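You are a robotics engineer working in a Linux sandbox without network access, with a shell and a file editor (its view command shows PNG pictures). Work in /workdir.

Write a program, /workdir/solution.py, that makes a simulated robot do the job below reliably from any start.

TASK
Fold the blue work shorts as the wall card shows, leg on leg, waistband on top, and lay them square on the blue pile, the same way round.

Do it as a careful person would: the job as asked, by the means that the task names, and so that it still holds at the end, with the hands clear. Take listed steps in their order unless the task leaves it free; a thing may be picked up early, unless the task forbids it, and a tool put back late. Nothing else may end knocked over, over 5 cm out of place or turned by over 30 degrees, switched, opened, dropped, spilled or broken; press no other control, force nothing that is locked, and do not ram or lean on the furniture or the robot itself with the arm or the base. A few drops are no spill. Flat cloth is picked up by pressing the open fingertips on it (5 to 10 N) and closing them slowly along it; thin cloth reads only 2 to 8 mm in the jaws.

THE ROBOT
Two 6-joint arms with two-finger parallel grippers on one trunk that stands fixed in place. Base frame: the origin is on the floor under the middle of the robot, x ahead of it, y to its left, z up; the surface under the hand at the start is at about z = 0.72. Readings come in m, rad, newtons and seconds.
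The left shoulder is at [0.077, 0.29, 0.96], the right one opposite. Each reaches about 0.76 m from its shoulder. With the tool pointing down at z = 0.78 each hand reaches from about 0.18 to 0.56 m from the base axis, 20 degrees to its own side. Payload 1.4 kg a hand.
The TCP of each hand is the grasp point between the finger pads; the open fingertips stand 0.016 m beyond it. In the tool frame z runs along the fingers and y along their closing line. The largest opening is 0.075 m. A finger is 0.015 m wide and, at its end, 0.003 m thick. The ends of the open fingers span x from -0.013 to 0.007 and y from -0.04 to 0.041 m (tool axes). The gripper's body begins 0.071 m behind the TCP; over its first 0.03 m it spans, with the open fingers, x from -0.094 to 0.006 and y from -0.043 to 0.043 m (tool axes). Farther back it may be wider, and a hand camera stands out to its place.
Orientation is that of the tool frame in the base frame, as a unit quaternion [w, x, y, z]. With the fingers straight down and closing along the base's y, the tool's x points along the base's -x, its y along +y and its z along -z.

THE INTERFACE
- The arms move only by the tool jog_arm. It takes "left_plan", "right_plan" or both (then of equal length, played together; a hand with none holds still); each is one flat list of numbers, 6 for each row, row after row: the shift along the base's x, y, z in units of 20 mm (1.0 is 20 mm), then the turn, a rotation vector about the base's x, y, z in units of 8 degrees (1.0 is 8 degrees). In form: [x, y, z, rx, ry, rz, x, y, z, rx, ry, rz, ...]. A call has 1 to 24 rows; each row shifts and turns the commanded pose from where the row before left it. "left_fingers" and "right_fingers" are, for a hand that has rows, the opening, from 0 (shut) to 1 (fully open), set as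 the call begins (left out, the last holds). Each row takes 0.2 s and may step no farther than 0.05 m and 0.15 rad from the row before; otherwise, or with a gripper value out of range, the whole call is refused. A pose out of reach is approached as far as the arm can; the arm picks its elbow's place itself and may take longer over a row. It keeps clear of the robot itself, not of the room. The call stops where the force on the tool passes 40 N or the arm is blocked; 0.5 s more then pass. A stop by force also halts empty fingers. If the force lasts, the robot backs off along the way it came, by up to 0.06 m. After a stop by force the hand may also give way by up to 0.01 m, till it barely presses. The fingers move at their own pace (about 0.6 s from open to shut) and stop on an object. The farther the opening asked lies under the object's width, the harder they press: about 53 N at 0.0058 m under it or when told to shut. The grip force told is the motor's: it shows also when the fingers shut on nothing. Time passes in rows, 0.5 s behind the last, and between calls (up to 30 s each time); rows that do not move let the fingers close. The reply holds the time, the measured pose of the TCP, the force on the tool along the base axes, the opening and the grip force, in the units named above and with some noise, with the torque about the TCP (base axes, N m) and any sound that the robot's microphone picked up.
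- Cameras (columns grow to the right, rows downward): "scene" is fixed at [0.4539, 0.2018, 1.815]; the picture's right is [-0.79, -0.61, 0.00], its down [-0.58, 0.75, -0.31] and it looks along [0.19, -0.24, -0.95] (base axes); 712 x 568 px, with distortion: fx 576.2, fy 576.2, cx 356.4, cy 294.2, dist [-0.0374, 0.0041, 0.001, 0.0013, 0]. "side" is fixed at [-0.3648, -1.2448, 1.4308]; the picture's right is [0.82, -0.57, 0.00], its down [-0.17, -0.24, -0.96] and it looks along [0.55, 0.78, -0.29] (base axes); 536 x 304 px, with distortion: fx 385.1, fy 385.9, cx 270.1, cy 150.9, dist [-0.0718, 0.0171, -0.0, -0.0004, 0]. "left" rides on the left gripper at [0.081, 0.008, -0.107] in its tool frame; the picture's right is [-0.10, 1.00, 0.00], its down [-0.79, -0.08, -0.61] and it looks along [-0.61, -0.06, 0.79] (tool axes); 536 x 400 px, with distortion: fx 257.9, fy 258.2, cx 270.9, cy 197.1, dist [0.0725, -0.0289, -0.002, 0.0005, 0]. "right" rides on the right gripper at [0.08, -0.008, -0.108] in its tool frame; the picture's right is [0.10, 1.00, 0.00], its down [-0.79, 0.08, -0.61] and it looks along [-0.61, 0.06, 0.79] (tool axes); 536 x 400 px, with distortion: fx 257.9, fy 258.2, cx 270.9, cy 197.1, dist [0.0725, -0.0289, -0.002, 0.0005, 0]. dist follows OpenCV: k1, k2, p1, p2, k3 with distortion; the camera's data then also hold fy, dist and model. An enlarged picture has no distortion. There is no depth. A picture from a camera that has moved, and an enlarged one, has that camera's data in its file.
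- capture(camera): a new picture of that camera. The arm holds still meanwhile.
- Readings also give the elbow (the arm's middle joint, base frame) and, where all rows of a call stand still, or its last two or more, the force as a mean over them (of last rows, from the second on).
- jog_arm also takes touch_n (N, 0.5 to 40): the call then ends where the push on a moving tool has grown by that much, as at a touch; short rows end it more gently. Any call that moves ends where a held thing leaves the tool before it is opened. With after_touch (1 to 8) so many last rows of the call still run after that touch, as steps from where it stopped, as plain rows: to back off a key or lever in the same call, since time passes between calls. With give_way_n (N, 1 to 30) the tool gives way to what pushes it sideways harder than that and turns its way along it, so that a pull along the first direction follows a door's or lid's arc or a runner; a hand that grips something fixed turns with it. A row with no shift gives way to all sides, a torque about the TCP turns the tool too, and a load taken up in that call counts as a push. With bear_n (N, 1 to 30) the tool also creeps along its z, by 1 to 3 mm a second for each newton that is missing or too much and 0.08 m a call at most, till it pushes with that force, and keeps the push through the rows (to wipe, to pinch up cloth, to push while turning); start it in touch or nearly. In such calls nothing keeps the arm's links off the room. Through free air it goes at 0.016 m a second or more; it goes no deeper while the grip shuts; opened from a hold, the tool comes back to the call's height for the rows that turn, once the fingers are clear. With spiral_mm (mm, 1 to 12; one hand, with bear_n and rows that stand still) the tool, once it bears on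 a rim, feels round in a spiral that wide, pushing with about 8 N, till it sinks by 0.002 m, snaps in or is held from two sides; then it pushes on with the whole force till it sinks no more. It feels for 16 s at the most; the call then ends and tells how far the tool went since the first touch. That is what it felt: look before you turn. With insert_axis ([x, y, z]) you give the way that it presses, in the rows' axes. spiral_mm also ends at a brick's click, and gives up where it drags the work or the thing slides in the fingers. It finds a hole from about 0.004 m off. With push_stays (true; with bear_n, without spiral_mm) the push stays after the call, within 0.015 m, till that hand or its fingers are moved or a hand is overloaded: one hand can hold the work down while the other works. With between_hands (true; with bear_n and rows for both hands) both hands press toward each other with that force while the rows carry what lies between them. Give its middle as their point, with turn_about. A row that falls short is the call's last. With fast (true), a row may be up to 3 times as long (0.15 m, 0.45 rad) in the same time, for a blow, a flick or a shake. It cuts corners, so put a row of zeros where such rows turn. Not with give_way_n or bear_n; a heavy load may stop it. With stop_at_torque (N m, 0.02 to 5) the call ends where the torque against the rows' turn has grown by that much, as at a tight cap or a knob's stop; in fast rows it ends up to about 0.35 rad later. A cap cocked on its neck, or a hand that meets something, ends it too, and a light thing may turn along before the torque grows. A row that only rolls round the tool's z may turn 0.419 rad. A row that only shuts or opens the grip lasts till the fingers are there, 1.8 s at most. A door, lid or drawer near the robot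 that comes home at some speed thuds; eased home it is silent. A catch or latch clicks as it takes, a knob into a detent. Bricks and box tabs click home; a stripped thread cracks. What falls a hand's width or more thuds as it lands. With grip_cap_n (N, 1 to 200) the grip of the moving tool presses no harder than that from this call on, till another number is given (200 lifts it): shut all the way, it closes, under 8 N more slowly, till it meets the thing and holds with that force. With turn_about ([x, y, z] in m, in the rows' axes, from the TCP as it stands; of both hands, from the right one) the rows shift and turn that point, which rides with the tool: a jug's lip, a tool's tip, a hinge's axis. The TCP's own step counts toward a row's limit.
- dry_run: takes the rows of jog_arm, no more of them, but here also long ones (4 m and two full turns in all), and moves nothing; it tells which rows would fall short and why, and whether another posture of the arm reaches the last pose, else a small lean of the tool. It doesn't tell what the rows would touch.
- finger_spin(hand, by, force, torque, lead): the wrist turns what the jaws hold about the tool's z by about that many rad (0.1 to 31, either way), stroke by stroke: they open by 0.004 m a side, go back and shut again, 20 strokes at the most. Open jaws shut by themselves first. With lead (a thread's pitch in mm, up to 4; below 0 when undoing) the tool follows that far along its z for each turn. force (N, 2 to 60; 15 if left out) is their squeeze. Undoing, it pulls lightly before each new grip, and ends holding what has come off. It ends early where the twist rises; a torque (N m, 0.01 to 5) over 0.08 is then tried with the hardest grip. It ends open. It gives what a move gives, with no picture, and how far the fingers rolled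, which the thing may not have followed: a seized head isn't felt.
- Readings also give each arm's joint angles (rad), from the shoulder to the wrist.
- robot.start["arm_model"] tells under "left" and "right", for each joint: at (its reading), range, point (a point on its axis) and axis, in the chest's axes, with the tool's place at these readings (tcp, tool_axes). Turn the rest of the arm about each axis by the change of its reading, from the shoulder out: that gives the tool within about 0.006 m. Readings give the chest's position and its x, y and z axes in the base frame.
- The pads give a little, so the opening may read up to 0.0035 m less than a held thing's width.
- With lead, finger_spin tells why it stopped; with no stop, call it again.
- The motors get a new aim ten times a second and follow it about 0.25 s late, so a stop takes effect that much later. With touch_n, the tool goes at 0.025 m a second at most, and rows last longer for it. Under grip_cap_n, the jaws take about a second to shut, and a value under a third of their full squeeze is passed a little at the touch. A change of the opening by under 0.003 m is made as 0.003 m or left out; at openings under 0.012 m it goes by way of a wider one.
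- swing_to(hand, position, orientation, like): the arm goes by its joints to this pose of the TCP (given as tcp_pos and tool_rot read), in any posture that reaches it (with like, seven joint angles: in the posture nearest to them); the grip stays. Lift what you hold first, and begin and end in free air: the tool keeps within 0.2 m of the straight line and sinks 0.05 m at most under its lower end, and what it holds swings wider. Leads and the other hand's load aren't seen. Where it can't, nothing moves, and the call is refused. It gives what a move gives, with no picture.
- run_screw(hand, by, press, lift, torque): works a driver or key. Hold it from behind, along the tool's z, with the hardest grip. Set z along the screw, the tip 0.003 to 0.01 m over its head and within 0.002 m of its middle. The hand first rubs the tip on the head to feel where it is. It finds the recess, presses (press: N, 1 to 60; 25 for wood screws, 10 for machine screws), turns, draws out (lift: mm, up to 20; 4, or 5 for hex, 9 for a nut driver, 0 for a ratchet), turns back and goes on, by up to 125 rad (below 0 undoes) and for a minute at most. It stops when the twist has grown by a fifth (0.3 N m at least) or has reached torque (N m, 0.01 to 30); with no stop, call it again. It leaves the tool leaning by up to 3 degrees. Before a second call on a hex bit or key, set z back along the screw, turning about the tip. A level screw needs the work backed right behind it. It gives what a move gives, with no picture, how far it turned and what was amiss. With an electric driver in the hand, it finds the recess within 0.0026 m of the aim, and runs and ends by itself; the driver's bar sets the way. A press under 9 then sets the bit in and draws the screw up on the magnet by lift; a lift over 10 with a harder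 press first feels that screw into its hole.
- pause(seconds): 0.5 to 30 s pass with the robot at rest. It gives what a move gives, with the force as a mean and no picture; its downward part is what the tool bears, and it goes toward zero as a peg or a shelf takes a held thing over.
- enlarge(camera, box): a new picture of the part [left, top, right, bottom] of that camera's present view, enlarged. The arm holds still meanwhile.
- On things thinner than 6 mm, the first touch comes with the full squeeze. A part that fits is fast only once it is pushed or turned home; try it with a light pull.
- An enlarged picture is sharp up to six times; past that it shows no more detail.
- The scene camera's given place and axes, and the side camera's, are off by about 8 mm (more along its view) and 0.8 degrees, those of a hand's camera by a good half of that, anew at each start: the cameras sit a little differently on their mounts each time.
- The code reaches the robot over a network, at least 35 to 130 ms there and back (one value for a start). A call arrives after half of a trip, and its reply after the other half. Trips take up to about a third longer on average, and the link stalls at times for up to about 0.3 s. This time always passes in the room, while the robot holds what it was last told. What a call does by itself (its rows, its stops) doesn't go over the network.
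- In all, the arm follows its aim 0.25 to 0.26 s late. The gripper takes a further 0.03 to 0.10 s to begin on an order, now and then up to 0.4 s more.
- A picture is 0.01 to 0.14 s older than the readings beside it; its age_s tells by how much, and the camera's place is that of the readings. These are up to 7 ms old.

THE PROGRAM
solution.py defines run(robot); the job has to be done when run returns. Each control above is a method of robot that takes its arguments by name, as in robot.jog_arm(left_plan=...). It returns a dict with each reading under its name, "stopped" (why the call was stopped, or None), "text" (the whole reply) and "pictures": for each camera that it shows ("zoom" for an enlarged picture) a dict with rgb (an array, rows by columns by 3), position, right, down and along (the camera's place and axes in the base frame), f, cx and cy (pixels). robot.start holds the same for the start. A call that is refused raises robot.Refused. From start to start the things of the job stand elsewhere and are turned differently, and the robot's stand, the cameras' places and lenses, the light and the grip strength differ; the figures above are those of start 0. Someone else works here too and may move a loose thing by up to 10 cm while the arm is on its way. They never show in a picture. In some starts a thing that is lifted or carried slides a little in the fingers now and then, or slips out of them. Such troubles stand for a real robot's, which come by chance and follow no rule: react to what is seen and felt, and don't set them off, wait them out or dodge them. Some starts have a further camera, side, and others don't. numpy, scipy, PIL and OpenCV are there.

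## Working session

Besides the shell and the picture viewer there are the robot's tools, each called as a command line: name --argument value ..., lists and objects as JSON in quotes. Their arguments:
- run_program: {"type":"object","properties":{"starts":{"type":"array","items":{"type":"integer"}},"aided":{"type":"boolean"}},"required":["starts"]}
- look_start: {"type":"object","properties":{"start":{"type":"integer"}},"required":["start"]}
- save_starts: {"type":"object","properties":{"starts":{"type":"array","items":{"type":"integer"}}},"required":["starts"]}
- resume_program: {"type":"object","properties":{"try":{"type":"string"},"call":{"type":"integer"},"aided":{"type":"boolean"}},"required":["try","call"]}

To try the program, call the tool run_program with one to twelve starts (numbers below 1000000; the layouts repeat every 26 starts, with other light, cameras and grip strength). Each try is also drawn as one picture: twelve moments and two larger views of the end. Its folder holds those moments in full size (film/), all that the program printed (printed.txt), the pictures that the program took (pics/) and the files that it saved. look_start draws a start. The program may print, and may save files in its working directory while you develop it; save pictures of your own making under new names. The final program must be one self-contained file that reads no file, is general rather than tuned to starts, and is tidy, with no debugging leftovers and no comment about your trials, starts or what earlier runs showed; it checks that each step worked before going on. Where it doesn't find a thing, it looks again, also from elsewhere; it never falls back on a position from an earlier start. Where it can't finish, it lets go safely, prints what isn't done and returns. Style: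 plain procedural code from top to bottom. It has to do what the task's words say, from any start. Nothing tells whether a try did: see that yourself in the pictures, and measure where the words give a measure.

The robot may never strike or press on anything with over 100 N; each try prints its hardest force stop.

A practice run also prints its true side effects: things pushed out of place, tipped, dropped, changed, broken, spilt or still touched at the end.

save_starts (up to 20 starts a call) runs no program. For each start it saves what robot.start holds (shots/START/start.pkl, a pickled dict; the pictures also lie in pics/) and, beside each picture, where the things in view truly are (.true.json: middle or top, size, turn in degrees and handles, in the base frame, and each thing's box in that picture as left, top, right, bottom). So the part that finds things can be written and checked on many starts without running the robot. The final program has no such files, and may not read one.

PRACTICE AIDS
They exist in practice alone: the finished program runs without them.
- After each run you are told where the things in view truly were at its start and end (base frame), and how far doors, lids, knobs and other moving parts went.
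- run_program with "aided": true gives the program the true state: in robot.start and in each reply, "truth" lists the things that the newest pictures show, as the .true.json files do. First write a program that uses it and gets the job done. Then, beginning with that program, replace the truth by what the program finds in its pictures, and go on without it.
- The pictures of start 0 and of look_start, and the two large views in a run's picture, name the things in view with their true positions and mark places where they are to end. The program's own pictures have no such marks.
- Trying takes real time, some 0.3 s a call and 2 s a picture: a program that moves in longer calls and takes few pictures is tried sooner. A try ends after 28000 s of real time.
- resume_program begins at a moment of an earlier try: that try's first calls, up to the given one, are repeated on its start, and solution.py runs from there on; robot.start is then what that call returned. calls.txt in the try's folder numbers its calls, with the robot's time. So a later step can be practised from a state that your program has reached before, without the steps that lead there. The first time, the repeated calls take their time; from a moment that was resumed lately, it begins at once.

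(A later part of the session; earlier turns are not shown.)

```bash
cd /workdir && cat src/b_see.py
```

```text
# ---------------------------------------------------------------- seeing

def blueness(rgb, blur):
    smooth = cv2.GaussianBlur(rgb.astype(np.float32), (0, 0), blur) + 6
    return np.log(smooth[..., 2] / smooth[..., 0]), smooth.mean(2)


def cloth_blueness(rgb):
    """How blue the cloth is to this camera, from a picture that shows cloth and table."""
    blue, light = blueness(rgb, 2)
    pale = np.median(blue[light > np.percentile(light, 80)])
    cloth = (blue > pale + 0.28) & (blue < pale + 0.58)
    return np.median(blue[cloth]) if cloth.mean() > 0.02 else None


def see(camera):
    """Take a picture.  Its view holds labels (1 cloth, -1 table, 0 other) and rays to the cloth's edges."""
    picture = state['robot'].capture(camera=camera)['pictures'][camera]
    if state['blue'].get(camera) is None:
        state['blue'][camera] = cloth_blueness(picture['rgb'])
    level = state['blue'][camera]
    view = {'camera': camera, 'joints': joints(camera) if camera in HANDS else None,
            'position': np.array(picture['position']),
            'axes': np.transpose([picture['right'], picture['down'], picture['along']]),
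            'lens': np.array([[picture['f'], 0, picture['cx']], [0, picture.get('fy', picture['f']), picture['cy']], [0, 0, 1]]),
            'bend': np.array(picture.get('dist', [0] * 5), float),
            'labels': np.zeros(picture['rgb'].shape[:2], np.float32), 'rays': np.zeros((0, 3))}
    if level is None:
        return view
    blue, light = blueness(picture['rgb'], 1.6)
    blue -= level
    cloth = cv2.morphologyEx(((blue > -0.12) & (blue < 0.2)).astype(np.uint8), cv2.MORPH_OPEN, np.ones((3, 3)))
    lit = light > (1.15 * np.median(light[cloth > 0]) if cloth.any() else 0)
    table = cv2.morphologyEx(((blue < -0.34) & (blue > -0.6) & lit).astype(np.uint8), cv2.MORPH_OPEN, np.ones((2, 2)))
    view['labels'] = cloth.astype(np.float32) - table
    between = (cv2.distanceTransform(1 - cloth, cv2.DIST_L2, 3) < 4) & (cv2.distanceTransform(1 - table, cv2.DIST_L2, 3) < 3.5)
    over = blueness(picture['rgb'], 1)[0] - (level - 0.29)
    edges = []
    for dy, dx in ((0, 1), (1, 0)):
        a, b = over[:over.shape[0] - dy, :over.shape[1] - dx], over[dy:, dx:]
        y, x = np.nonzero((a * b < 0) & between[:a.shape[0], :a.shape[1]])
        share = a[y, x] / (a[y, x] - b[y, x])
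        edges.append(np.c_[x + share * dx, y + share * dy])
    edges = np.vstack(edges)
    if len(edges):
        edges = edges[np.unique(edges // 4, axis=0, return_index=True)[1]]
        flat = cv2.undistortPoints(edges[:, None].astype(float), view['lens'], view['bend'])[:, 0]
        rays = np.c_[flat, np.ones(len(flat))]
        view['rays'] = rays[rays @ view['axes'][2] < -0.3 * np.linalg.norm(rays, axis=1)]
    return view


def viewpoint(view, errors):
    """The true position and axes of a view's camera.  Errors: six joint offsets, the mount's turn, its shift."""
    error = errors[view['camera']]
    position, axes = view['position'] + view['axes'] @ error[9:], view['axes'] @ turned(error[6:9])
    if view['joints'] is None:
        return position, axes
    rotation, shift = misreading(view['camera'], view['joints'], error[:6])
    return rotation @ position + shift, rotation @ axes


def sight_lines(views, errors):
    """Each edge ray as its spot at table height, its run for each metre of height, and that spot's likely error."""
    lines = []
    for view in views:
        position, axes = viewpoint(view, errors)
        rays, height = view['rays'] @ axes.T, position[2] - TABLE
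        run = rays[:, :2] / np.minimum(rays[:, 2:], -0.05)
        blur = 0.0015 if view['joints'] is None else 0.005
        lines.append(np.c_[position[:2] - run * height, run, 0.001 + blur * height * (1 + (run ** 2).sum(1))])
    return np.vstack(lines)


def miss(lines, shape, place):
    """How far each sight line passes outside a shape at this place."""
    return np.min([outside(outline, in_own(place, lines[:, :2] + height * lines[:, 2:4])) for outline, height in shape], 0)


def labels_at(views, spots, height):
    """What the views show at these spots: from 1 (cloth) to -1 (table); 0 where they don't tell."""
    total, count = 0, 0
    for view in views:
        position, axes = viewpoint(view, state['errors'])
        ahead = (np.c_[spots, np.full(len(spots), TABLE + height)] - position) @ axes
        flat = ahead[:, :2] / np.maximum(ahead[:, 2:], 1e-3)
        r2 = (flat ** 2).sum(1, keepdims=True)
        pixels = flat * (1 + view['bend'][0] * r2 + view['bend'][1] * r2 ** 2) @ view['lens'][:2, :2] + view['lens'][:2, 2]
        rows, columns = view['labels'].shape
        shown = (r2[:, 0] < 2) & (pixels >= 0).all(1) & (pixels <= (columns - 1, rows - 1)).all(1)
        x, y = np.where(shown[:, None], pixels, 0).round().astype(int).T
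        label = view['labels'][y, x] * shown * (2 if view['joints'] is None else 1)
        total, count = total + label, count + np.abs(label)
    return total / np.maximum(count, 1)


def within(points, part):
    if part is None:
        return np.ones(len(points), bool)
    return (points[:, 0] > part[0]) & (points[:, 0] < part[1]) & (points[:, 1] > part[2]) & (points[:, 1] < part[3])


def search(views, shape, guess, shift, turn, part=None):
    """The place near the guess where most of the outline has cloth inside it and table outside."""
    points, normals = rim(shape[0][0])
    points, normals = points[within(points, part)], normals[within(points, part)]
    middle = points.mean(0)
    centre, cell = on_table(guess, middle), 0.005
    half = int((np.linalg.norm(points - middle, axis=1).max() + shift + 0.03) / cell) + 2
    grid = np.stack(np.meshgrid(*[np.arange(-half, half + 1)] * 2, indexing='ij'), -1).reshape(-1, 2)
    chart = labels_at(views, centre + cell * grid, np.mean([height for _, height in shape]))
    chart = cv2.GaussianBlur(chart.reshape(2 * half + 1, -1), (0, 0), 1).ravel()
    steps = grid[(np.abs(grid).max(1) <= shift / cell) & (grid % 2 == 0).all(1)]
    stride = np.array([2 * half + 1, 1])
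    best = (-np.inf, guess)
    for change in np.arange(-(turn // 2), turn // 2 + 1) * 2.0:
        heading = guess[2] + change
        inner, outer = [(((points - middle + band * normals) @ spin(heading).T / cell).round().astype(int) + half) @ stride
                        for band in (-0.012, 0.012)]
        cells = (steps @ stride)[:, None]
        score = np.clip(np.minimum(chart[cells + inner], -chart[cells + outer]), -0.4, 1).mean(1)
        score -= 0.03 * ((steps * cell / shift) ** 2).sum(1) + 0.03 * (change / turn) ** 2
        if score.max() > best[0]:
            best = score.max(), placed(middle, centre + cell * steps[score.argmax()], heading)
    return best[1]


def locate(views, shape, guess, shift=0.12, turn=16, part=None):
    """The place of a shape, or of a part (u from, u to, v from, v to) of it; None if the views don't show it."""
    place = search(views, shape, guess, shift, turn, part)
    points, normals = rim(shape[0][0])
    points, normals = points[within(points, part)], normals[within(points, part)]
    middle, height = points.mean(0), np.mean([height for _, height in shape])
    lines = sight_lines(views, state['errors'])
    for band, scale in ((0.02, 3), (0.01, 1)):
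        spots = in_own(place, lines[:, :2] + height * lines[:, 2:4])
        near = lines[within(spots, part) & (np.abs(miss(lines, shape, place)) < band)]
        if len(near) < 10:
            return None
        centre, heading = on_table(place, middle), place[2]
        fit = least_squares(lambda x: np.r_[miss(near, shape, placed(middle, centre + x[:2] / 100, heading + x[2])) / near[:, 4], x / 2],
                            np.zeros(3), loss='cauchy', f_scale=scale, diff_step=1e-4)
        place = placed(middle, centre + fit.x[:2] / 100, heading + fit.x[2])
    deep, inner, outer = [labels_at(views, on_table(place, points + band * normals), height) for band in (-0.025, -0.012, 0.012)]
    agrees, differs = np.mean((inner > 0.3) & (outer < -0.3)), np.mean((deep < -0.3) & (inner < -0.3))
    doubt = np.sqrt(np.diag(np.linalg.inv(fit.jac.T @ fit.jac)))
    return place if agrees > 0.25 and differs < 0.15 and doubt[:2].max() < 0.3 else None


def beside(views, shape, place):
    """The views without the edges that belong to this shape."""
    return [dict(view, rays=view['rays'][miss(sight_lines([view], state['errors']), shape, place) > 0.008]) for view in views]


def sticks_out(views, shape, place):
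    """How far the cloth's edges reach beyond a shape, stray points aside."""
    misses = miss(sight_lines(views, state['errors']), shape, place)
    misses = misses[np.abs(misses) < 0.15]
    return np.percentile(misses, 95) if len(misses) else np.inf


def adjust(views, things, scales):
    """Fit the errors of arms and cameras, and the places of the things, to all these views together.

    things is a list of (shape, place).  Gives the new places and, for each view, the share of its edges that fit.
    """
    cameras = sorted({view['camera'] for view in views})
    likely = {camera: np.r_[[0.045] * 6, [0.008] * 3, [0.004] * 3] if camera in HANDS else
              np.r_[[0] * 6, [0.014] * 3, [0.012] * 3] for camera in cameras}
    thinned = [dict(view, rays=view['rays'][::len(view['rays']) // 150 + 1]) for view in views]

    def unpack(x):
        errors = {camera: x[12 * k:12 * k + 12] * likely[camera] for k, camera in enumerate(cameras)}
        return errors, [place + change * (0.03, 0.03, 3) for (_, place), change in zip(things, x[12 * len(cameras):].reshape(-1, 3))]

    def misses(x, some):
        errors, places = unpack(x)
        lines = sight_lines(some, errors)
        return np.min([miss(lines, shape, place) for (shape, _), place in zip(things, places)], 0) / lines[:, 4]

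    def costs(x, scale):
        errors, edges = unpack(x)[0], misses(x, thinned)
        # Joint offsets mostly turn the hand; they leave the TCP within some millimetres of its reading.
        drift = [forward(view['camera'], view['joints'] + errors[view['camera']][:6])[0] - forward(view['camera'], view['joints'])[0]
                 for view in views if view['joints'] is not None]
        return np.r_[0.3 * np.sign(edges) * np.sqrt(np.log1p((edges / scale) ** 2)), x, np.ravel(drift) / 0.004]

    x = np.r_[np.concatenate([state['errors'][camera] / np.maximum(likely[camera], 1e-9) for camera in cameras]), np.zeros(3 * len(things))]
    for scale in scales:
        x = least_squares(costs, x, args=(scale,), max_nfev=8, ftol=1e-3).x
    errors, places = unpack(x)
    state['errors'].update(errors)
    return places, [np.mean(np.abs(misses(x, [view])) < 1.5) if len(view['rays']) else 0 for view in thinned]
```

```bash
cd /workdir && cat src/c_steps.py
```

```text
# ---------------------------------------------------------------- small actions

def look(cameras=('scene',) + HANDS):
    state['views'] = [see(camera) for camera in cameras]
    return state['views']


def overview():
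    """Poses high over the table's near edge from which the hands' cameras see the work."""
    return {hand: pose((0.255, 0.26 * side), 0.33, -30 * side, (20, -25 * side)) for hand, side in SIDE.items()}


def watch_pose(pile):
    """Where the right hand's camera sees the pile and the table before it."""
    return pose((0.38, min(0.08, pile[1] - 0.48)), 0.31, 75, (28, 65))


def stand_back():
    """Take the open hands up, back along the table and then out to the overview."""
    up = {hand: (np.r_[tips[:2], max(tips[2], TABLE + 0.12)], tool) for hand, (tips, tool) in aimed(HANDS).items()}
    back = {hand: (np.r_[0.32, (2 * up[hand][0][1] + tips[1]) / 3, TABLE + 0.26], tool) for hand, (tips, tool) in overview().items()}
    move([up, back, overview()], fingers=1)
    take_stock(HANDS)


def find(name, shape, guess, shift=0.12, turn=16, part=None):
    """Locate a thing in the last pictures; failing that, look again from elsewhere and search more widely."""
    place = locate(state['views'], shape, guess, shift, turn, part)
    if place is None:
        stand_back()
        views = look()
        move([{hand: pose((0.3, 0.2 * side), 0.29, -80 * side, (18, 0)) for hand, side in SIDE.items()}])
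        state['views'] = views + look(HANDS)
        place = locate(state['views'], shape, guess, shift + 0.1, turn + 10, part)
        if place is None:
            raise Trouble(name + ' could not be found')
        stand_back()
    return place


def hover(poses, fingers):
    """Bring the hands over these poses, from above."""
    if not move([raised(poses, 0.14), raised(poses, 0.07)], fingers=fingers):
        raise Trouble('the hands did not get over the cloth')


def approach(places, find_again, poses_at, fingers):
    """Hover over the cloth and look again, until it is seen to lie where the hands are.  Gives its places."""
    for _ in range(4):
        hover(poses_at(places), fingers)
        look()
        places = find_again(places)
        if all(np.linalg.norm(tips + 0.07 * UP - state['aim'][hand][0]) < 0.025 for hand, (tips, _) in poses_at(places).items()):
            return places
    raise Trouble('the shorts do not lie still')


def press(poses, force):
    """Set the fingertips on the cloth and bear on it."""
    take_stock(poses)
    move([raised(poses, 0.03), raised(poses, 0.003)], step=0.014)
    move([aimed(poses)] * 7, bear_n=force)


def lift(hands):
    """Go straight up from bearing on the cloth."""
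    move([raised(aimed(hands), 0.08)], step=0.025)
    take_stock(hands)


def carry(way, step, thickness):
    """Move hands that hold cloth, and make sure that they still do."""
    arrived = move(way, step=step)
    if any(width(hand) < thickness for hand in way[0]):
        raise Slip('the cloth slipped out of the fingers')
    if not arrived and any(np.linalg.norm(where(hand)[0] - tips) > 0.08 for hand, (tips, _) in way[-1].items()):
        raise Trouble('a hand was stopped on its way')


def pinch(places, find_again, poses_at, opening, force, thickness):
    """Press open fingertips on the cloth and close them along it, until each hand holds enough.  Gives its places.

    A hand that comes up empty tries again a little to the side, while the other one holds on.
    """
    def empty_at(places):
        return {hand: (tips + aside, tool) for hand, (tips, tool) in poses_at(places).items() if not thickness < width(hand) < OPEN}

    for attempt, aside in enumerate(((0, 0, 0), (0.007, 0.005, 0), (-0.003, -0.006, 0), (0.012, -0.003, 0), (0.003, 0.01, 0))):
        places = approach(places, find_again, empty_at, opening)
        poses = empty_at(places)
        press(poses, force + attempt)
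        move([aimed(poses)] * 2, fingers=0, grip_cap_n=50, bear_n=force + attempt)
        poses = empty_at(places)
        if not poses:
            return places
        move([aimed(poses)] * 2, fingers=opening)
        lift(poses)
    raise Trouble('the cloth could not be pinched up')


def slide(way):
    """Press shut fingers on the cloth at the first poses, take it along through the others, stand back and look.

    Friction holds the soft arms back, so each stage aims ahead by what the last one lacked.
    """
    press(way[0], 3)
    lead = {hand: 0.003 * UP for hand in way[0]}
    for poses in way[1:]:
        if not move([shifted(poses, lead)], step=0.025, bear_n=1):
            break
        for hand in lead:
            lead[hand][:2] = np.clip(lead[hand][:2] + 0.7 * (poses[hand][0] - where(hand)[0])[:2], -0.06, 0.06)
    move([{hand: (np.r_[where(hand)[0][:2], tips[2]], tool) for hand, (tips, tool) in aimed(lead).items()}])
    lift(lead)
    stand_back()
    look()


def let_go():
    """Set down whatever the hands hold and take them clear."""
    take_stock(HANDS)
    low = {hand: (np.r_[tips[:2], min(tips[2], TABLE + 0.06)], tool) for hand, (tips, tool) in aimed(HANDS).items()
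           if 0.001 < width(hand) < OPEN}
    if low:
        move([low], step=0.02)
        move([aimed(low)], fingers=0.6)
    stand_back()


def persist(step):
    """Do a step.  After a slip, set the cloth down and begin the step anew from fresh pictures."""
    for _ in range(2):
        try:
            return step()
        except Slip:
            let_go()
            look()
    return step()


# ---------------------------------------------------------------- the steps

# Parts of the spread shorts: (u from, u to, v from, v to).
BODY = (0.22, 0.6, -0.4, 0.12)
INNER_LEG = (-0.1, 0.175, 0.0, 0.22)
LEFT_CORNERS = {'left': (0.37, 0.6, 0.07, 0.4), 'right': (-0.1, 0.16, 0.2, 0.4)}
RIGHT_ENDS = {'left': (0.3, 0.6, -0.4, -0.05), 'right': (-0.1, 0.16, -0.4, -0.15)}
RIGHT_HALF = (-0.1, 0.6, -0.4, -0.08)
# The first fold: where the hands pinch the left half, and where they lay it on the right one.
GRIPS = {'left': np.array([0.451, 0.190]), 'right': np.array([0.035, 0.3075])}
LANDINGS = {'left': np.array([0.451, -0.182]), 'right': np.array([0.030, -0.293])}
RIDGE = np.array([0.206, -0.140])       # the middle of the second fold
OUTER_LEG = (-0.1, 0.3, -0.4, -0.06)    # the edges that set its direction
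# The folded shorts: where the left hand holds them, and the part that stays down.
HITCH = np.array([-0.090, 0.116])
TRAILING_PART = (-0.11, 0.2, -0.2, 0.13)
UNFURLING = np.array([-0.022, 0.010])   # how far the raised corner reaches out again as it is lowered
SQUARE = 3.3                            # the heading of the trailing part when the whole lies square


def find_pile(guess):
    """Look for the pile with both hands' cameras, from further places if need be."""
    for aside in (0, 0.08, -0.08):
        y = min(guess[1] + aside, state['home'][1] + 0.62)
        move([{'left': pose((0.26, y - 0.1), 0.31, 35, (18, 30)), 'right': watch_pose(guess)}])
        views = look()
        move([{'left': pose((0.29, y - 0.15), 0.31, 80, (20, 25))}])
        views = views + look(['left'])
        pile = locate(views, PILE, guess, 0.2, 30)
        if pile is not None:
            return pile, views
    raise Trouble('the pile could not be found')


def survey():
    """Find the shorts and the pile, and calibrate arms and cameras on their edges."""
    for _ in range(3):
        state['errors'] = {camera: np.zeros(12) for camera in state['errors']}
        take_stock(HANDS)
        views = look(HANDS)
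        move([overview()], fingers=1)
        views = views + look()
        shorts = search([views[2]], SPREAD, np.array([0.24, 0.0, 0.0]), 0.25, 24)
        for u, v, height, yaw, lean in ((0.08, 0.24, 0.29, -90, 18), (0.2, 0.18, 0.24, -90, 25),
                                        (0.22, 0.18, 0.09, -90, 15), (0.09, 0.20, 0.13, 0, 0)):
            move([{hand: pose(np.clip(on_table(shorts, (u, v * side)), (0.3, -0.34), (0.47, 0.34)), height, yaw * side, (lean, 0))
                   for hand, side in SIDE.items()}])
            views = views + look(HANDS)
        (state['home'],), _ = adjust(views, [(SPREAD, shorts)], (8, 3))
        pile, more = find_pile(np.r_[on_table(state['home'], (0.2, 0.55)), state['home'][2]])
        (state['home'], state['pile']), fits = adjust(views + more, [(SPREAD, state['home']), (PILE, pile)], (2, 0.7))
        stand_back()
        if np.mean(fits) > 0.5:
            return
    raise Trouble('the shorts are not to be seen spread flat')


def turn_shorts():
    """Give the spread shorts a quarter turn, so that their left side lies toward the robot."""
    home = state['home']
    goal = on_table(home, CROTCH)
    goal += np.clip((0.47, -0.04) - goal, (-0.02, -0.03), (0.07, 0.02))
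    grips = {'left': (0.37, 0.18), 'right': (0.15, -0.205)}

    def poses_at(shorts, s=0):
        crotch = on_table(shorts, CROTCH)
        spot = crotch + (goal - crotch) * s ** 3 + (0, 0.035 * np.sin(np.pi * s))
        place = placed(CROTCH, spot, shorts[2] + (home[2] + 90 - shorts[2]) * s)
        return {hand: pose(on_table(place, grips[hand]), 0, yaw) for hand, yaw in (('left', 55 * s - 115), ('right', 90 * s))}

    shorts = approach(home, lambda old: find('the shorts', SPREAD, old), poses_at, 0)
    slide([poses_at(shorts, s) for s in np.linspace(0, 1, 13)])
    state['shorts'] = placed(CROTCH, goal, home[2] + 88)


def bring_leg():
    """Draw the left leg, which lags in the turn, into line, and push its corner in to where a hand can pinch it.

    Gives the places of the parts that the hands are to pinch.
    """
    body = find('the turned shorts', SPREAD, state['shorts'], part=BODY)
    nearest = max(0.235, state['home'][0])
    crotch = on_table(body, CROTCH)
    leg = find('the left leg', SPREAD, placed(CROTCH, crotch, body[2] - 25), 0.04, 34, INNER_LEG)
    if leg[2] < body[2] - 6:
        grip = next(((0.04, v) for v in np.arange(0.22, 0.08, -0.01) if on_table(leg, (0.04, v))[0] > nearest + 0.01), (0.04, 0.08))
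        root = on_table(leg, CROTCH)
        way = [{'left': pose(on_table(body, (0.41, 0.08)), 0, -70),
                'right': pose(on_table(placed(CROTCH, root + (crotch - root) * s, leg[2] + (body[2] - leg[2]) * s), grip), 0, 88)}
               for s in np.linspace(0, 1, 6)]
        hover(way[0], 0)
        slide(way)
        leg = find('the left leg', SPREAD, body, 0.05, 14, INNER_LEG)
    for _ in range(3):
        push = nearest - on_table(leg, HEM_CORNER)[0]
        if push < 0.01:
            break
        grip = next(((0.05, v) for v in np.arange(0.27, 0.1, -0.01) if on_table(leg, (0.05, v))[0] > nearest - 0.015), (0.05, 0.1))
        spot, shift = on_table(leg, grip), (0.85 * push + 0.02) * np.array([1, 0.1])
        way = [{'right': pose(spot + shift * s, 0, 88, (6, 180))} for s in np.linspace(0, 1, 5)]
        hover(way[0], 0)
        slide(way)
        leg = find('the corner of the left leg', SPREAD, placed(grip, spot + shift, leg[2] + 8), 0.06, 24, LEFT_CORNERS['right'])
    return {'left': body, 'right': leg}


def fold_leg_on_leg():
    """Take the left side by waistband and hem, draw the shorts near, and lay the left half on the right."""
    def find_again(old):
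        return old | {hand: find('a corner of the left side', SPREAD, old[hand], 0.06, 14, LEFT_CORNERS[hand])
                      for hand in HANDS if width(hand) > OPEN}

    def poses_at(places):
        waist, hem = (on_table(places[hand], GRIPS[hand]) for hand in HANDS)
        yaw = np.clip(places['right'][2], 80, 90 + 300 * max(0, hem[0] - 0.235))
        # The right hand leans, so that its outer finger bears on the table and gets under the thin edge.
        return {'left': pose(waist, 0, places['left'][2] - 180), 'right': pose(hem, 0.002, yaw, (5, yaw - 90))}

    def held(x_left, z_left, lean_left, x_right, z_right, lean_right):
        span = np.linalg.norm(GRIPS['left'] - GRIPS['right']) - 0.004
        y = waist[1] - np.sqrt(span ** 2 - (z_left - z_right) ** 2 - (x_left - x_right) ** 2)
        return {'left': pose((x_left, waist[1]), z_left, -90, (lean_left, 0)),
                'right': pose((x_right, y), z_right, 90, (lean_right, 0))}

    def over(share, z_left, z_right, lean_left, lean_right):
        spots = {hand: on_table(ends[hand], LANDINGS[hand] * (1, share)) for hand in HANDS}
        return {'left': pose(spots['left'], z_left, ends['left'][2] - 180, (lean_left, 0)),
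                'right': pose(spots['right'], z_right, ends['right'][2], (lean_right, 0))}

    def update_ends(shift, turn):
        for hand in HANDS:
            seen = locate(state['views'], SPREAD, ends[hand], shift, turn, RIGHT_ENDS[hand])
            ends[hand] = ends[hand] if seen is None else seen

    pinch(bring_leg(), find_again, poses_at, 0.6, 7, 0.0013)
    waist, hem = (state['aim'][hand][0] for hand in HANDS)
    back = max(0.225, state['home'][0] - 0.06)
    carry([held(waist[0] + 0.01, 0.04, -10, hem[0] + 0.015, 0.05, -10), held(waist[0], 0.10, -20, hem[0] + 0.01, 0.18, -15)], 0.03, 0.001)
    take_stock(HANDS)
    carry([held(back + 0.06, 0.16, -10, back + 0.01, 0.27, 5), held(back + 0.05, 0.22, 0, back, 0.35, 15)], 0.03, 0.001)
    lower = locate(look(), SPREAD, placed(CROTCH, np.array([back + 0.1, waist[1] - 0.26]), 96), part=RIGHT_HALF)
    if lower is None:
        raise Trouble('the right half could not be found')
    ends = {hand: lower for hand in HANDS}
    update_ends(0.05, 14)
    move([over(0, 0.17, 0.29, -10, 10), over(0.5, 0.11, 0.18, -20, 10), over(0.85, 0.05, 0.065, -25, 0)], step=0.03)
    look()
    update_ends(0.03, 6)
    take_stock(HANDS)
    move([over(1, 0.016, 0.016, -25, 0)], step=0.015)
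    move([shifted(aimed(HANDS), dict.fromkeys(HANDS, (0.005, 0, 0)))], fingers=0.25)
    move([shifted(aimed(HANDS), dict.fromkeys(HANDS, (0.015, 0, 0.05)))], step=0.015)
    stand_back()
    look()
    state['shorts'] = find_strip(lower)
    if sticks_out(beside(state['views'], PILE, state['pile']), STRIP, state['shorts']) > 0.04:
        raise Trouble('the legs do not lie on each other')


def find_strip(guess, turn=16):
    return find('the shorts folded leg on leg', STRIP, guess, turn=turn)


def turn_strip():
    """Turn the folded shorts back, so that their hems lie toward the robot again."""
    pile, strip = state['pile'], state['shorts']
    goal = np.array([np.clip(state['home'][0] + 0.18, 0.43, 0.46), min(0.06, pile[1] - 0.35)])
    grips = {'left': ((0.35, -0.05), -50), 'right': ((0.07, -0.23), 38)}

    def poses_at(strip, s=0):
        start, heading = on_table(strip, RIDGE), strip[2] + (-17 - strip[2]) * s
        spot = start + (goal - start) * s
        if s > 0:               # keep the waistband's corner off the pile
            spot[1] = min(spot[1], pile[1] - 0.485 + 0.003 * max(0, 50 - heading))
        place = placed(RIDGE, spot, heading)
        return {hand: pose(on_table(place, grip), 0, 0.8 * heading + yaw, (12 * s, -90 * SIDE[hand]))
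                for hand, (grip, yaw) in grips.items()}

    for _ in range(3):
        strip = approach(strip, find_strip, poses_at, 0)
        slide([poses_at(strip, s) for s in np.linspace(0, 1, 15)])
        strip = find_strip(placed(RIDGE, goal, -12), 40)
        if strip[2] < 0:
            state['shorts'] = strip
            return
    raise Trouble('the folded shorts do not turn')


def on_ridge(middle, heading, height, lean):
    """Both hands on the line of the second fold, their fingers closing across it."""
    return {hand: pose(middle + spin(heading) @ (0, 0.105 * SIDE[hand]), height, heading + 90, (tilt, heading + 90), (lean, heading))
            for hand, tilt in (('left', -5), ('right', 20))}


def fold_in_half():
    """Lift the shorts by the line of the fold and lay them down with the legs under the waistband.

    The left hand keeps hold of its corner.
    """
    def find_again(old):
        whole = find_strip(old)
        leg = locate(state['views'], STRIP, whole, 0.02, 4, OUTER_LEG)
        return whole if leg is None else placed(RIDGE, on_table(whole, RIDGE), leg[2])

    def along(s, height, lean):
        return on_ridge(end + spin(heading) @ (s, 0), heading, height, lean)

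    state['pile'] = find_pile(state['pile'])[0]
    stand_back()
    strip = pinch(state['shorts'], find_again, lambda place: on_ridge(on_table(place, RIDGE), place[2] + 0.6, 0, 0), 1, 9, 0.005)
    middle, heading = on_table(strip, RIDGE), max(state['pile'][2], -4) - 23
    end = np.clip(on_table(state['pile'], (-0.04, -0.35)), (0.38, -0.1), (0.40, 0.25)) - spin(heading) @ (0, 0.105)
    carry([on_ridge(middle + (0.01, 0), strip[2], 0.10, 8)], 0.035, 0.004)
    take_stock(HANDS)
    carry([on_ridge(middle + (0.04, 0), (strip[2] + heading) / 2, 0.21, 30), along(0.24, 0.32, 52), along(0.31, 0.32, 60)], 0.035, 0.004)
    carry([along(0.32, 0.29, 60), along(0.26, 0.255, 55), along(0.235, 0.21, 50), along(0.15, 0.16, 40),
           along(0.07, 0.09, 35), along(0, 0.04, 30)], 0.025, 0.004)
    move([aimed(['right'])], fingers=0.6)
    move([{'right': along(-0.02, 0.06, 20)['right']}, {'right': along(-0.02, 0.14, 5)['right']},
          {'right': pose(end + (0, -0.2), 0.28, 70, (20, 60))}, {'right': watch_pose(state['pile'])}])
    state['shorts'] = placed(HITCH, where('left')[0][:2], heading)


def trail(path, heading):
    """The headings that the folded shorts take as their corner is drawn along a path toward the pile.

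    They swing in behind the hand like a trailer, a shorter one while they are all on the table.
    """
    headings = [heading]
    for spot, step in zip(path, np.diff(path, axis=0)):
        free = np.interp(spot[1], (-0.17, -0.09), (1, 0))
        drawbar, length = headings[-1] + 111 + 14 * free, 0.219 - 0.064 * free
        headings.append(headings[-1] + np.degrees(np.linalg.norm(step) / length * np.sin(np.radians(direction(step) - drawbar))))
    return headings


def tow_path(start, heading, hitch):
    """The curve to the pile's corner after which the shorts lie square, in the pile's own frame."""
    s = np.linspace(0, 1, int(np.linalg.norm(hitch - start) / 0.025) + 2)[:, None]
    paths = [(1 - s) ** 2 * start + 2 * s * (1 - s) * (bend, 0.085) + s ** 2 * (hitch + UNFURLING)
             for bend in np.arange(-0.06, 0.24, 0.005)]
    return min(paths, key=lambda path: abs(trail(path, heading)[-1] - SQUARE))


def find_packet(guess):
    return find('the folded shorts', PACKET, guess, 0.08, 20, TRAILING_PART)


def at_corner(spot, heading, height, lean, tilt):
    """The left hand at the corner of the folded shorts, whose spot and heading are in the pile's own frame."""
    yaw = state['pile'][2] + heading
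    return {'left': pose(on_table(state['pile'], spot), height, yaw + 90, (tilt, yaw + 90), (lean, yaw))}


def hitch_on(packet):
    """Where the hand holds the folded shorts, allowing for the slack that comes out as they swing into line."""
    seen, askew = in_own(packet, where('left')[0][:2]), state['pile'][2] - packet[2]
    return HITCH + np.clip((0.4, 0.75) * (seen - HITCH) + 0.00045 * (31 - askew), -0.02, 0.02)


def tow(hitch, halt):
    """Draw the folded shorts along their curve, until the hand has come to this v of the pile."""
    pile = state['pile']
    heading = state['shorts'][2] - pile[2]
    path = tow_path(in_own(pile, where('left')[0][:2]), heading, hitch)
    headings, to_go = trail(path, heading), np.linalg.norm(path - path[-1], axis=1)
    move([at_corner(path[k], headings[k], np.interp(to_go[k], (0, 0.11), (0.06, 0.085)), 19 + 22 * to_go[k],
                    np.interp(to_go[k], (0.11, 0.26, 0.5), (38, 20, -5)))
          for k in range(1, max(2, np.sum(path[:, 1] < halt)))], step=0.03)
    spot = where('left')[0][:2]
    state['shorts'] = placed(hitch, spot, pile[2] + headings[np.linalg.norm(on_table(pile, path) - spot, axis=1).argmin()])
    if width('left') < 0.004:
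        raise Slip('the folded shorts slipped out of the fingers')


def lay_on_pile():
    """Draw the folded shorts by their raised corner onto the pile, looking twice on the way, and let go."""
    def corner_grip(packet):
        spot = in_own(state['pile'], on_table(packet, HITCH - (0.015, 0)))
        return at_corner(spot, packet[2] - state['pile'][2], 0.035 if spot[1] > -0.16 else 0.005, 0, 10)

    if width('left') > OPEN:
        move([{'right': watch_pose(state['pile'])}])
        state['shorts'] = pinch(find_packet(state['shorts']), find_packet, corner_grip, 1, 9, 0.005)
        lift(['left'])
    pile = locate(beside(look(), PACKET, state['shorts']), PILE, state['pile'])
    if pile is not None and np.linalg.norm(pile[:2] - state['pile'][:2]) > 0.025:
        state['pile'] = pile
    take_stock(['left'])
    hitch, recognised = HITCH, False
    for halt in (-0.11, -0.01):
        tow(hitch, halt)
        views = beside(look(['scene', 'right']), PILE, state['pile'])
        packet = locate(views, PACKET, state['shorts'], 0.04, 16, TRAILING_PART)
        if packet is not None:
            state['shorts'], recognised = packet, True
            hitch = hitch_on(packet)
    if not recognised:
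        raise Trouble('the second fold has not left the shorts in shape')
    tow(hitch, np.inf)
    take_stock(['left'])
    move([at_corner(hitch + UNFURLING, 0, 0.05, 20, 38)])
    move([aimed(['left'])], fingers=0.6)
    move([at_corner(hitch + UNFURLING - (0.015, 0.025), 0, 0.10, 10, 38)])


def pat_flat():
    """Press the roll of the fold down, with the wrist leaning away from the wall; then look at the pile."""
    pile = state['pile']
    take_stock(['left'])
    for v in (0.13, 0.085, 0.035, -0.02, -0.075, -0.115):
        pat = {'left': pose(on_table(pile, (-0.1, v)), 0.045, pile[2] + 90, (22 + 125 * v, pile[2] + 90))}
        move([raised(pat, 0.05)], fingers=0)
        move([raised(pat, -0.023), raised(pat, -0.023), raised(pat, 0.05)], step=0.02)
    move([{'left': pose((0.26, pile[1] - 0.1), 0.31, 35, (18, 30))}], fingers=1)
    if sticks_out(look(['scene', 'left']), FULL_PILE, pile) > 0.035:
        raise Trouble('the shorts stick out over the pile')


def run(robot):
    state.update(robot=robot, reply=robot.start, model=robot.start['arm_model'], chest=np.array(robot.start['chest position']),
                 errors=dict.fromkeys(('scene',) + HANDS), blue={}, aim={}, command={})
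    to_do = ['folding leg on leg', 'folding in half', 'laying square on the pile']
    try:
        survey()
        turn_shorts()
        persist(fold_leg_on_leg)
        to_do.pop(0)
        turn_strip()
        persist(fold_in_half)
        to_do.pop(0)
        persist(lay_on_pile)
        pat_flat()
        print('The shorts lie folded on the pile.')
    except (Trouble, robot.Refused) as trouble:
        print(f'Not done: {", ".join(to_do)}; {trouble}.')
        let_go()
```

```bash
cd /workdir && ls dev | tr '\n' ' '; echo; ls -d */ | tr '\n' ' '; echo; ls tries 2>/dev/null | tail -20; cat dev/mk.py; cat dev/fin.py; cat dev/judge.py; cat /tmp/j66.py
```

```text
card.py data.py dbg.py e1.py e10.py e11.py e12.py e13.py e2.py e3.py e4.py e5.py e6.py e7.py e8.py e9.py fake.py fin.py judge.py k1.py k10.py k11.py k12.py k13.py k14.py k15.py k16.py k17.py k18.py k19.py k2.py k20.py k21.py k22.py k3.py k4.py k5.py k6.py k7.py k8.py k9.py keys.pkl kin.py lay.py lay2.py lib0.py miss.py mk.py mktows.py off.py orth.py p1.py p2.py p3.py p4.py seg.py sheet.py slip.py t1.py t2.py t3.py t4.py t5.py t6.py t7.py t8.py top.py tow.py towdata.py v.py var.sh view.py vis.py x1.py x2.py x3.py x4.py x5.py y1.py y2.py y3.py z1.py z2.py z3.py z4.py zoom.py zs.py 
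dev/ out/ pics/ runs/ shots/ src/ start0/ 
import sys,glob,pickle,base64,os
# mk.py final | dev [entry.py] [RUN:CALL ...]
core=''.join(open(f).read() for f in sorted(glob.glob('/workdir/src/*.py')))
a=sys.argv[1:]
if a[0]=='final': out=core
else:
    core=core.replace('    return place if agrees >',"    state['fit'] = agrees, differs, doubt, len(near)\n    return place if agrees >")
    out=core+open('/workdir/dev/dbg.py').read(); res=[]
    kf='/workdir/dev/keys.pkl'; K=pickle.load(open(kf,'rb')) if os.path.exists(kf) else {}
    for d in os.listdir('/workdir/shots'):
        if int(d) not in K: st=pickle.load(open(f'/workdir/shots/{d}/start.pkl','rb')); K[int(d)]=st['left_joint angles']+st['right_joint angles']+st['left_wrist_force']+st['right_wrist_force']+list(st['pictures']['scene']['position'])
    pickle.dump(K,open(kf,'wb')); K={k:[round(float(x),3) for x in v] for k,v in K.items()}
    out+=f'''
KEYS={K}
def start_number():
    st=state['robot'].start; v=np.r_[st['left_joint angles'],st['right_joint angles'],st['left_wrist_force'],st['right_wrist_force'],st['pictures']['scene']['position']]
    return min(KEYS,key=lambda k:(np.abs(v-KEYS[k])*np.r_[[1]*14,[0.002]*6,[1]*3]).sum())
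'''
    for x in a[1:]:
        if x.endswith('.py'): out+='\n'+open(x).read()
        else:
            run,n=x.split(':'); L=pickle.load(open(f'/workdir/runs/{run}/log.pkl','rb')); res.append((int(n),)+L['states'][int(n)])
    if res: out+='\nRESUME='+repr(base64.b64encode(pickle.dumps(res)))+'\n'
open('/workdir/solution.py','w').write(out); compile(out,'s','exec')
exec(open('/workdir/dev/top.py').read())
import re
ims=[]
for d in sorted(glob.glob(f'/workdir/runs/{sys.argv[1]}_*'),key=lambda s:int(s.split('start')[1])):
    r=d.split('/')[-1]; T=open(d+'/log.txt').read().split('\n')
    lay=[l for l in T if 'LAYERS' in l]; w=[l.split('w=')[1] for l in T if re.match(r'#\d+ pinch',l)]
    print(r.split('start')[1],*[l for l in T if 'VARIANT' in l],'w',[round(float(x)*1e3,1) for x in w if float(x)<0.02],'headings',[l.split('heading ')[1].split()[0] for l in lay])
    for l in lay[:1]+lay[-1:]: print('    ',l.split('LAYERS')[1])
    n=scenes(r)[-1]; views_of(r,[n]); c=state['pile'][:2]
    if '-s' not in sys.argv and lay: n+=1
    ims.append(draw(r,n,[(FOLDED_CUT,state['pile'])],centre=c if lay else (0.5,0),half=0.24 if lay else 0.48,res=0.0016 if lay else 0.0032,z=0.045 if lay else 0.01))
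grid(ims,6)
import numpy as np
def judge(name,c,pts,N,pile):
    h=np.radians(pile[2]+90); R=np.array([[np.cos(h),-np.sin(h)],[np.sin(h),np.cos(h)]]); o=(np.array(pts+[N,c])-pile[:2])@R*1e3; B,B1,A1,A,N,C=o
    print(f"{name:4d} far {o[:5,0].max()-139:4.0f} left {N[1]-158.5:4.0f} right {min(B[1],B1[1])+158.5:4.0f} width {N[1]-min(B[1],B1[1])-317:4.0f} waist heading {np.degrees(np.arctan2(*(N-(A+A1)/2)[::-1]))-90:5.1f} centre {C.round()} B-B' {(B-B1).round()} A-A' {(A-A1).round()}")
import sys; sys.path.insert(0,'/workdir/dev')
from judge import judge
judge(231,[0.352,0.582],[[0.37,0.398],[0.419,0.416],[0.491,0.493],[0.484,0.494]],[0.526,0.679],(0.365,0.561,-99))
judge(217,[0.378,0.62],[[0.44,0.44],[0.461,0.453],[0.533,0.576],[0.532,0.568]],[0.519,0.761],(0.388,0.592,-88))
judge(219,[0.365,0.568],[[0.44,0.408],[0.466,0.409],[0.527,0.518],[0.516,0.532]],[0.507,0.711],(0.394,0.563,-82))
judge(208,[0.391,0.562],[[0.449,0.398],[0.493,0.394],[0.542,0.503],[0.548,0.529]],[0.528,0.699],(0.408,0.53,-83))
judge(227,[0.389,0.617],[[0.454,0.436],[0.488,0.454],[0.541,0.565],[0.538,0.58]],[0.531,0.758],(0.406,0.598,-85))
judge(238,[0.457,0.641],[[0.52,0.462],[0.557,0.484],[0.61,0.586],[0.61,0.601]],[0.598,0.782],(0.471,0.628,-86))
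judge(249,[0.377,0.445],[[0.427,0.265],[0.466,0.28],[0.529,0.386],[0.531,0.394]],[0.526,0.58],(0.392,0.414,-89))
judge(256,[0.374,0.495],[[0.453,0.327],[0.472,0.328],[0.537,0.461],[0.535,0.474]],[0.497,0.652],(0.394,0.471,-81))
judge(263,[0.481,0.57],[[0.524,0.394],[0.538,0.39],[0.626,0.485],[0.623,0.496]],[0.647,0.679],(0.489,0.534,-99))
judge(274,[0.354,0.528],[[0.4,0.347],[0.431,0.35],[0.511,0.471],[0.496,0.47]],[0.508,0.658],(0.362,0.5,-90))
judge(293,[0.41,0.589],[[0.449,0.417],[0.461,0.4],[0.554,0.503],[0.552,0.517]],[0.576,0.698],(0.422,0.562,-96))
```

```bash
cd /workdir && ls runs/066_start213 runs/066_start213/film; ls runs/066_start213/pics | tail -30; cat runs/066_start213/printed.txt; ls runs | tail -20; cat dev/top.py; cat dev/dbg.py
```

```text
runs/066_start213:
calls.txt
film
film.png
pics
printed.txt
solution.py

runs/066_start213/film:
00_0s.png
01_20s.png
02_48s.png
03_66s.png
04_82s.png
05_99s.png
06_114s.png
07_129s.png
08_150s.png
09_169s.png
10_201s.png
11_213s.png
154_right.json
154_right.png
156_scene.json
156_scene.png
157_left.json
157_left.png
158_right.json
158_right.png
160_left.json
160_left.png
164_scene.json
164_scene.png
165_left.json
165_left.png
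166_right.json
166_right.png
176_scene.json
176_scene.png
177_left.json
177_left.png
178_right.json
178_right.png
180_scene.json
180_scene.png
181_right.json
181_right.png
183_scene.json
183_scene.png
184_right.json
184_right.png
Not done: laying square on the pile; the second fold has not left the shorts in shape.
063_start39
063_start41
063_start45
063_start9
064_start24
065_start36
066_start208
066_start213
066_start217
066_start219
066_start227
066_start231
066_start238
066_start249
066_start256
066_start263
066_start274
066_start293
067_start213
068_start213
"top.py RUN_startS:n[:shape:x,y,th] ...  calibrated top-down crops with truth corners"
exec(open('/workdir/dev/off.py').read())
def top(v,cx,cy,half=0.3,res=0.0014,z=0.012):
    n=int(2*half/res); g=half-res*np.arange(n); X,Y=np.meshgrid(cx+g,cy+g,indexing='ij'); pos,ax=viewpoint(v,state['errors'])
    a=(np.c_[X.ravel(),Y.ravel(),np.full(X.size,TABLE+z)]-pos)@ax; f=a[:,:2]/np.maximum(a[:,2:],1e-3); r2=(f**2).sum(1,keepdims=True)
    px=f*(1+v['bend'][0]*r2+v['bend'][1]*r2**2)@v['lens'][:2,:2]+v['lens'][:2,2]; px[r2[:,0]>2]=-1; px=px.reshape(n,n,2).astype(np.float32)
    rgb=v['rgb'].astype(float); m=v['labels']>0; k=95/np.median(rgb[m].mean(1)) if m.any() else 1
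    im=cv2.remap(np.clip(rgb[:,:,::-1]*k,0,255).astype(np.uint8),px[...,0],px[...,1],cv2.INTER_CUBIC)
    to=lambda p:(int((half-(p[1]-cy))/res),int((half-(p[0]-cx))/res))
    return im,to
def draw(run,n,places=(),centre=None,half=0.3,res=0.0014,z=0.012):
    v=views_of(run,[n])[0]; t=[t for p in LOG['pics'] if 0<=p['n']-n<=2 for t in p['truth'] or [] if 'own_corners' in t]; fr=LOG.get('frame')
    c=centre if centre is not None else on_table(fr,t[0]['centre'][:2])
    im,to=top(v,*c,half,res,z)
    if t and fr is not None:
        for p,col in zip(on_table(fr,np.array(t[0]['own_corners'])[:,:2]),[(0,255,255),(255,255,0)]*1+[(255,255,0),(0,255,255)]): cv2.circle(im,to(p),3,col,-1)
    for o,pl in places:
        if pl is not None:
            for p in on_table(pl,rim(o)[0]): cv2.circle(im,to(p),1,(0,0,255),-1)
    cv2.putText(im,run.split('start')[1]+' #%d'%n+v['camera'][0],(3,16),0,0.55,(0,0,255),2); return im
def grid(ims,cols):
    ims=ims+[ims[0]*0]*(-len(ims)%cols); cv2.imwrite('/workdir/out/a.png',np.vstack([np.hstack(ims[k:k+cols]) for k in range(0,len(ims),cols)]))
def scenes(run):
    L=pickle.load(open(f'/workdir/runs/{run}/log.pkl','rb')); return [p['n'] for p in L['pics'] if p['cam']=='scene']
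def located(run,who):
    import re
    out=[]
    for l in open(f'/workdir/runs/{run}/log.txt'):
        m=re.match(r'#(\d+) locate (\S+) .*guess \[(.*?)\] -> (?:\[(.*?)\]|None)',l)
        if m and m[2]==who: out.append((int(m[1]),np.array((m[4] or m[3]).split(),float)))
    return out


# ======== development harness ========
import pickle, copy, base64, traceback, sys
np.set_printoptions(precision=3, suppress=True, linewidth=200)
LOG={'pics':[], 'states':{}, 'n':0, 'truth':None}
OUT=open('log.txt','w')
def say(*a): print(*a,file=OUT); OUT.flush()
def snapshot(): return copy.deepcopy({k:v for k,v in state.items() if k not in('robot','reply','views')})
class Proxy:
    def __init__(s,r): s.r=r; s.start=r.start; s.Refused=r.Refused
    def __getattr__(s,name):
        f=getattr(s.r,name)
        def call(**kw):
            r=f(**kw); LOG['n']+=1
            if name!='capture': LOG['last']={k:v for k,v in r.items() if k not in('pictures','truth')}
            LOG['states'][LOG['n']]=(snapshot(),LOG.get('last'),LOG.get('frame'))
            if name=='capture':
                c=kw['camera']; p=dict(r['pictures'][c]); p['rgb']=cv2.imencode('.png',p['rgb'])[1]
                LOG['pics'].append(dict(n=LOG['n'],cam=c,pic=p,reply={k:v for k,v in state['reply'].items() if 'joint' in k},truth=r.get('truth')))
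                for t in r.get('truth') or []:
                    if 'own_corners' in t: LOG['truth']=t
                    if 'folded' in t['name'] and abs(t['centre'][2]-0.744)<0.003: LOG['pile']=np.r_[t['centre'][:2],t['yaw']+90]
            return r
        return call
_move=move
def move(way,*a,**kw):
    ok=_move(way,*a,**kw); r=state['reply']; who=sys._getframe(1+(sys._getframe(1).f_code.co_name=='carry')).f_code.co_name
    for h in way[0]:
        p,R=where(h); g,Gm=state['aim'][h] if ok else way[-1][h]
        say(f"#{LOG['n']} {who:12s} t={r['t']:.1f} {h[0]} p={p} e={((p-g)*1000).round()} r={np.degrees(Rotation.from_matrix(R@Gm.T).as_rotvec()).round()} z={R[:,2].round(2)} F={r[h+'_wrist_force']} w={r[h+'_width']}")
    extra=[l for l in r['text'].split('\n') if not l.startswith(('t:','left_','right_','chest','left joints','right joints','stops so far'))]
    if extra or not ok: say('   >>',ok,extra); print('#',LOG['n'],who,ok,extra)
    return ok
_locate=locate
def locate(views,shape,guess,*a,**kw):
    state['fit']=None; r=_locate(views,shape,guess,*a,**kw); f=state.pop('fit')
    say(f"#{LOG['n']} locate {sys._getframe(1+(sys._getframe(1).f_code.co_name=='find')).f_code.co_name} {[v['camera'][0] for v in views]} guess {guess} -> {r}", '' if f is None else 'agree %.2f differ %.2f doubt %s n %d'%f)
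    return r
def tplace(c,own):
    c=np.array(c)[:,:2]; own=np.array(own); a=c-c.mean(0); b=own-own.mean(0)
    th=np.degrees(np.arctan2((b[:,0]*a[:,1]-b[:,1]*a[:,0]).sum(),(a*b).sum())); return placed(own.mean(0),c.mean(0),th)
OWN=np.array([[0,.317],[0,-.317],[.479,-.196],[.479,.196]])
def tcorners():
    "true corners B,B',A',A in the program's frame"
    c=np.array(LOG['truth']['own_corners']); return np.c_[on_table(LOG['frame'],c[:,:2]),c[:,2]]
def tshow(tag=''):
    t=LOG['truth']
    if t and LOG.get('frame') is not None: say(f"#{LOG['n']} TRUTH {tag}",tcorners().round(3).tolist(),'top',t['top_z'],'centre',on_table(LOG['frame'],t['centre'][:2]),'open',t.get('lies_open'))
PK=np.array([(0.135,0.152),(0.131,-0.040),(0.061,-0.137)])
def tpacket():
    t=LOG['truth']; TP=LOG.get('pile'); P=state['pile']
    if not t or TP is None: return
    c=in_own(TP,np.array(t['own_corners'])[:,:2]); neck=in_own(TP,t['neck'][:2]); allp=np.vstack([c,neck,in_own(TP,np.array(t['corners'])[:,:2])]); pl=tplace(np.array([neck,c[2],c[1]]),PK)
    say(f"#{LOG['n']} LAYERS hitch {(in_own(P,where('left')[0][:2])*1e3).round()} B-B' {((c[0]-c[1])@spin(pl[2])*1e3).round()} A-A' {((c[3]-c[2])@spin(pl[2])*1e3).round()} B' {((in_own(pl,c[1]))*1e3).round()} edges {((np.r_[allp.min(0),allp.max(0)]-[-.139,-.1585,.139,.1585])*1e3).round()} heading {pl[2]:.1f} top {t['top_z']}")
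_out=sticks_out
def sticks_out(*a):
    r=_out(*a); say(f"#{LOG['n']} STICKS {r*1e3:.1f}"); return r
_adjust=adjust
def adjust(*a):
    r=_adjust(*a); say('FITS',np.round(r[1],2),np.mean(r[1]).round(2)); return r
_tow=tow_path
def tow_path(*a):
    r=_tow(*a); say('TOW',*a,'umax',r[:,0].max().round(3),'end heading',round(trail(r,a[1])[-1],1)); return r
_look=look
def look(*a,**kw):
    LOG['truth']=None; v=_look(*a,**kw); tshow(sys._getframe(1).f_code.co_name)
    if sys._getframe(1).f_code.co_name in('lay_on_pile','entry','pat_flat'): tpacket()
    return v
_survey=survey
def survey():
    _survey(); ts=[t for p in LOG['pics'] for t in p['truth'] or [] if 'own_corners' in t]
    say('survey',state['home'],state['pile'])
    for c in state['errors']: say('   ',c,np.degrees(state['errors'][c][:9]).round(1),(state['errors'][c][9:]*1e3).round(1))
    if ts:
        S=tplace(ts[-1]['own_corners'],OWN); d=state['home'][2]-S[2]; LOG['frame']=placed(S[:2],state['home'][:2],d)
        P=LOG['pile']; msg=f"shorts err {(state['home']-S)*[1e3,1e3,1]} pile err in frame {(state['pile']-np.r_[on_table(LOG['frame'],P[:2]),P[2]+d])*[1e3,1e3,1]}"
        say(msg)
_run=run
def run(robot):
    robot=Proxy(robot)
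    try:
        if 'RESUME' in globals():
            near=[x for x in pickle.loads(base64.b64decode(RESUME))]
            first=robot.start if 'left_tcp_pos' in robot.start else robot.r.pause(seconds=0.5)
            n,st,last,fr=min(near,key=lambda x:np.abs(np.array(x[2]['left_joint angles']+x[2]['right_joint angles'])-(first['left_joint angles']+first['right_joint angles'])).sum())
            state.update(st,robot=robot,reply=first); LOG.update(n=n+(first is not robot.start),frame=fr,last=last); entry()
        else: _run(robot)
    except Exception: traceback.print_exc(file=sys.stdout); say(traceback.format_exc())
    finally: pickle.dump(LOG,open('log.pkl','wb'))
```

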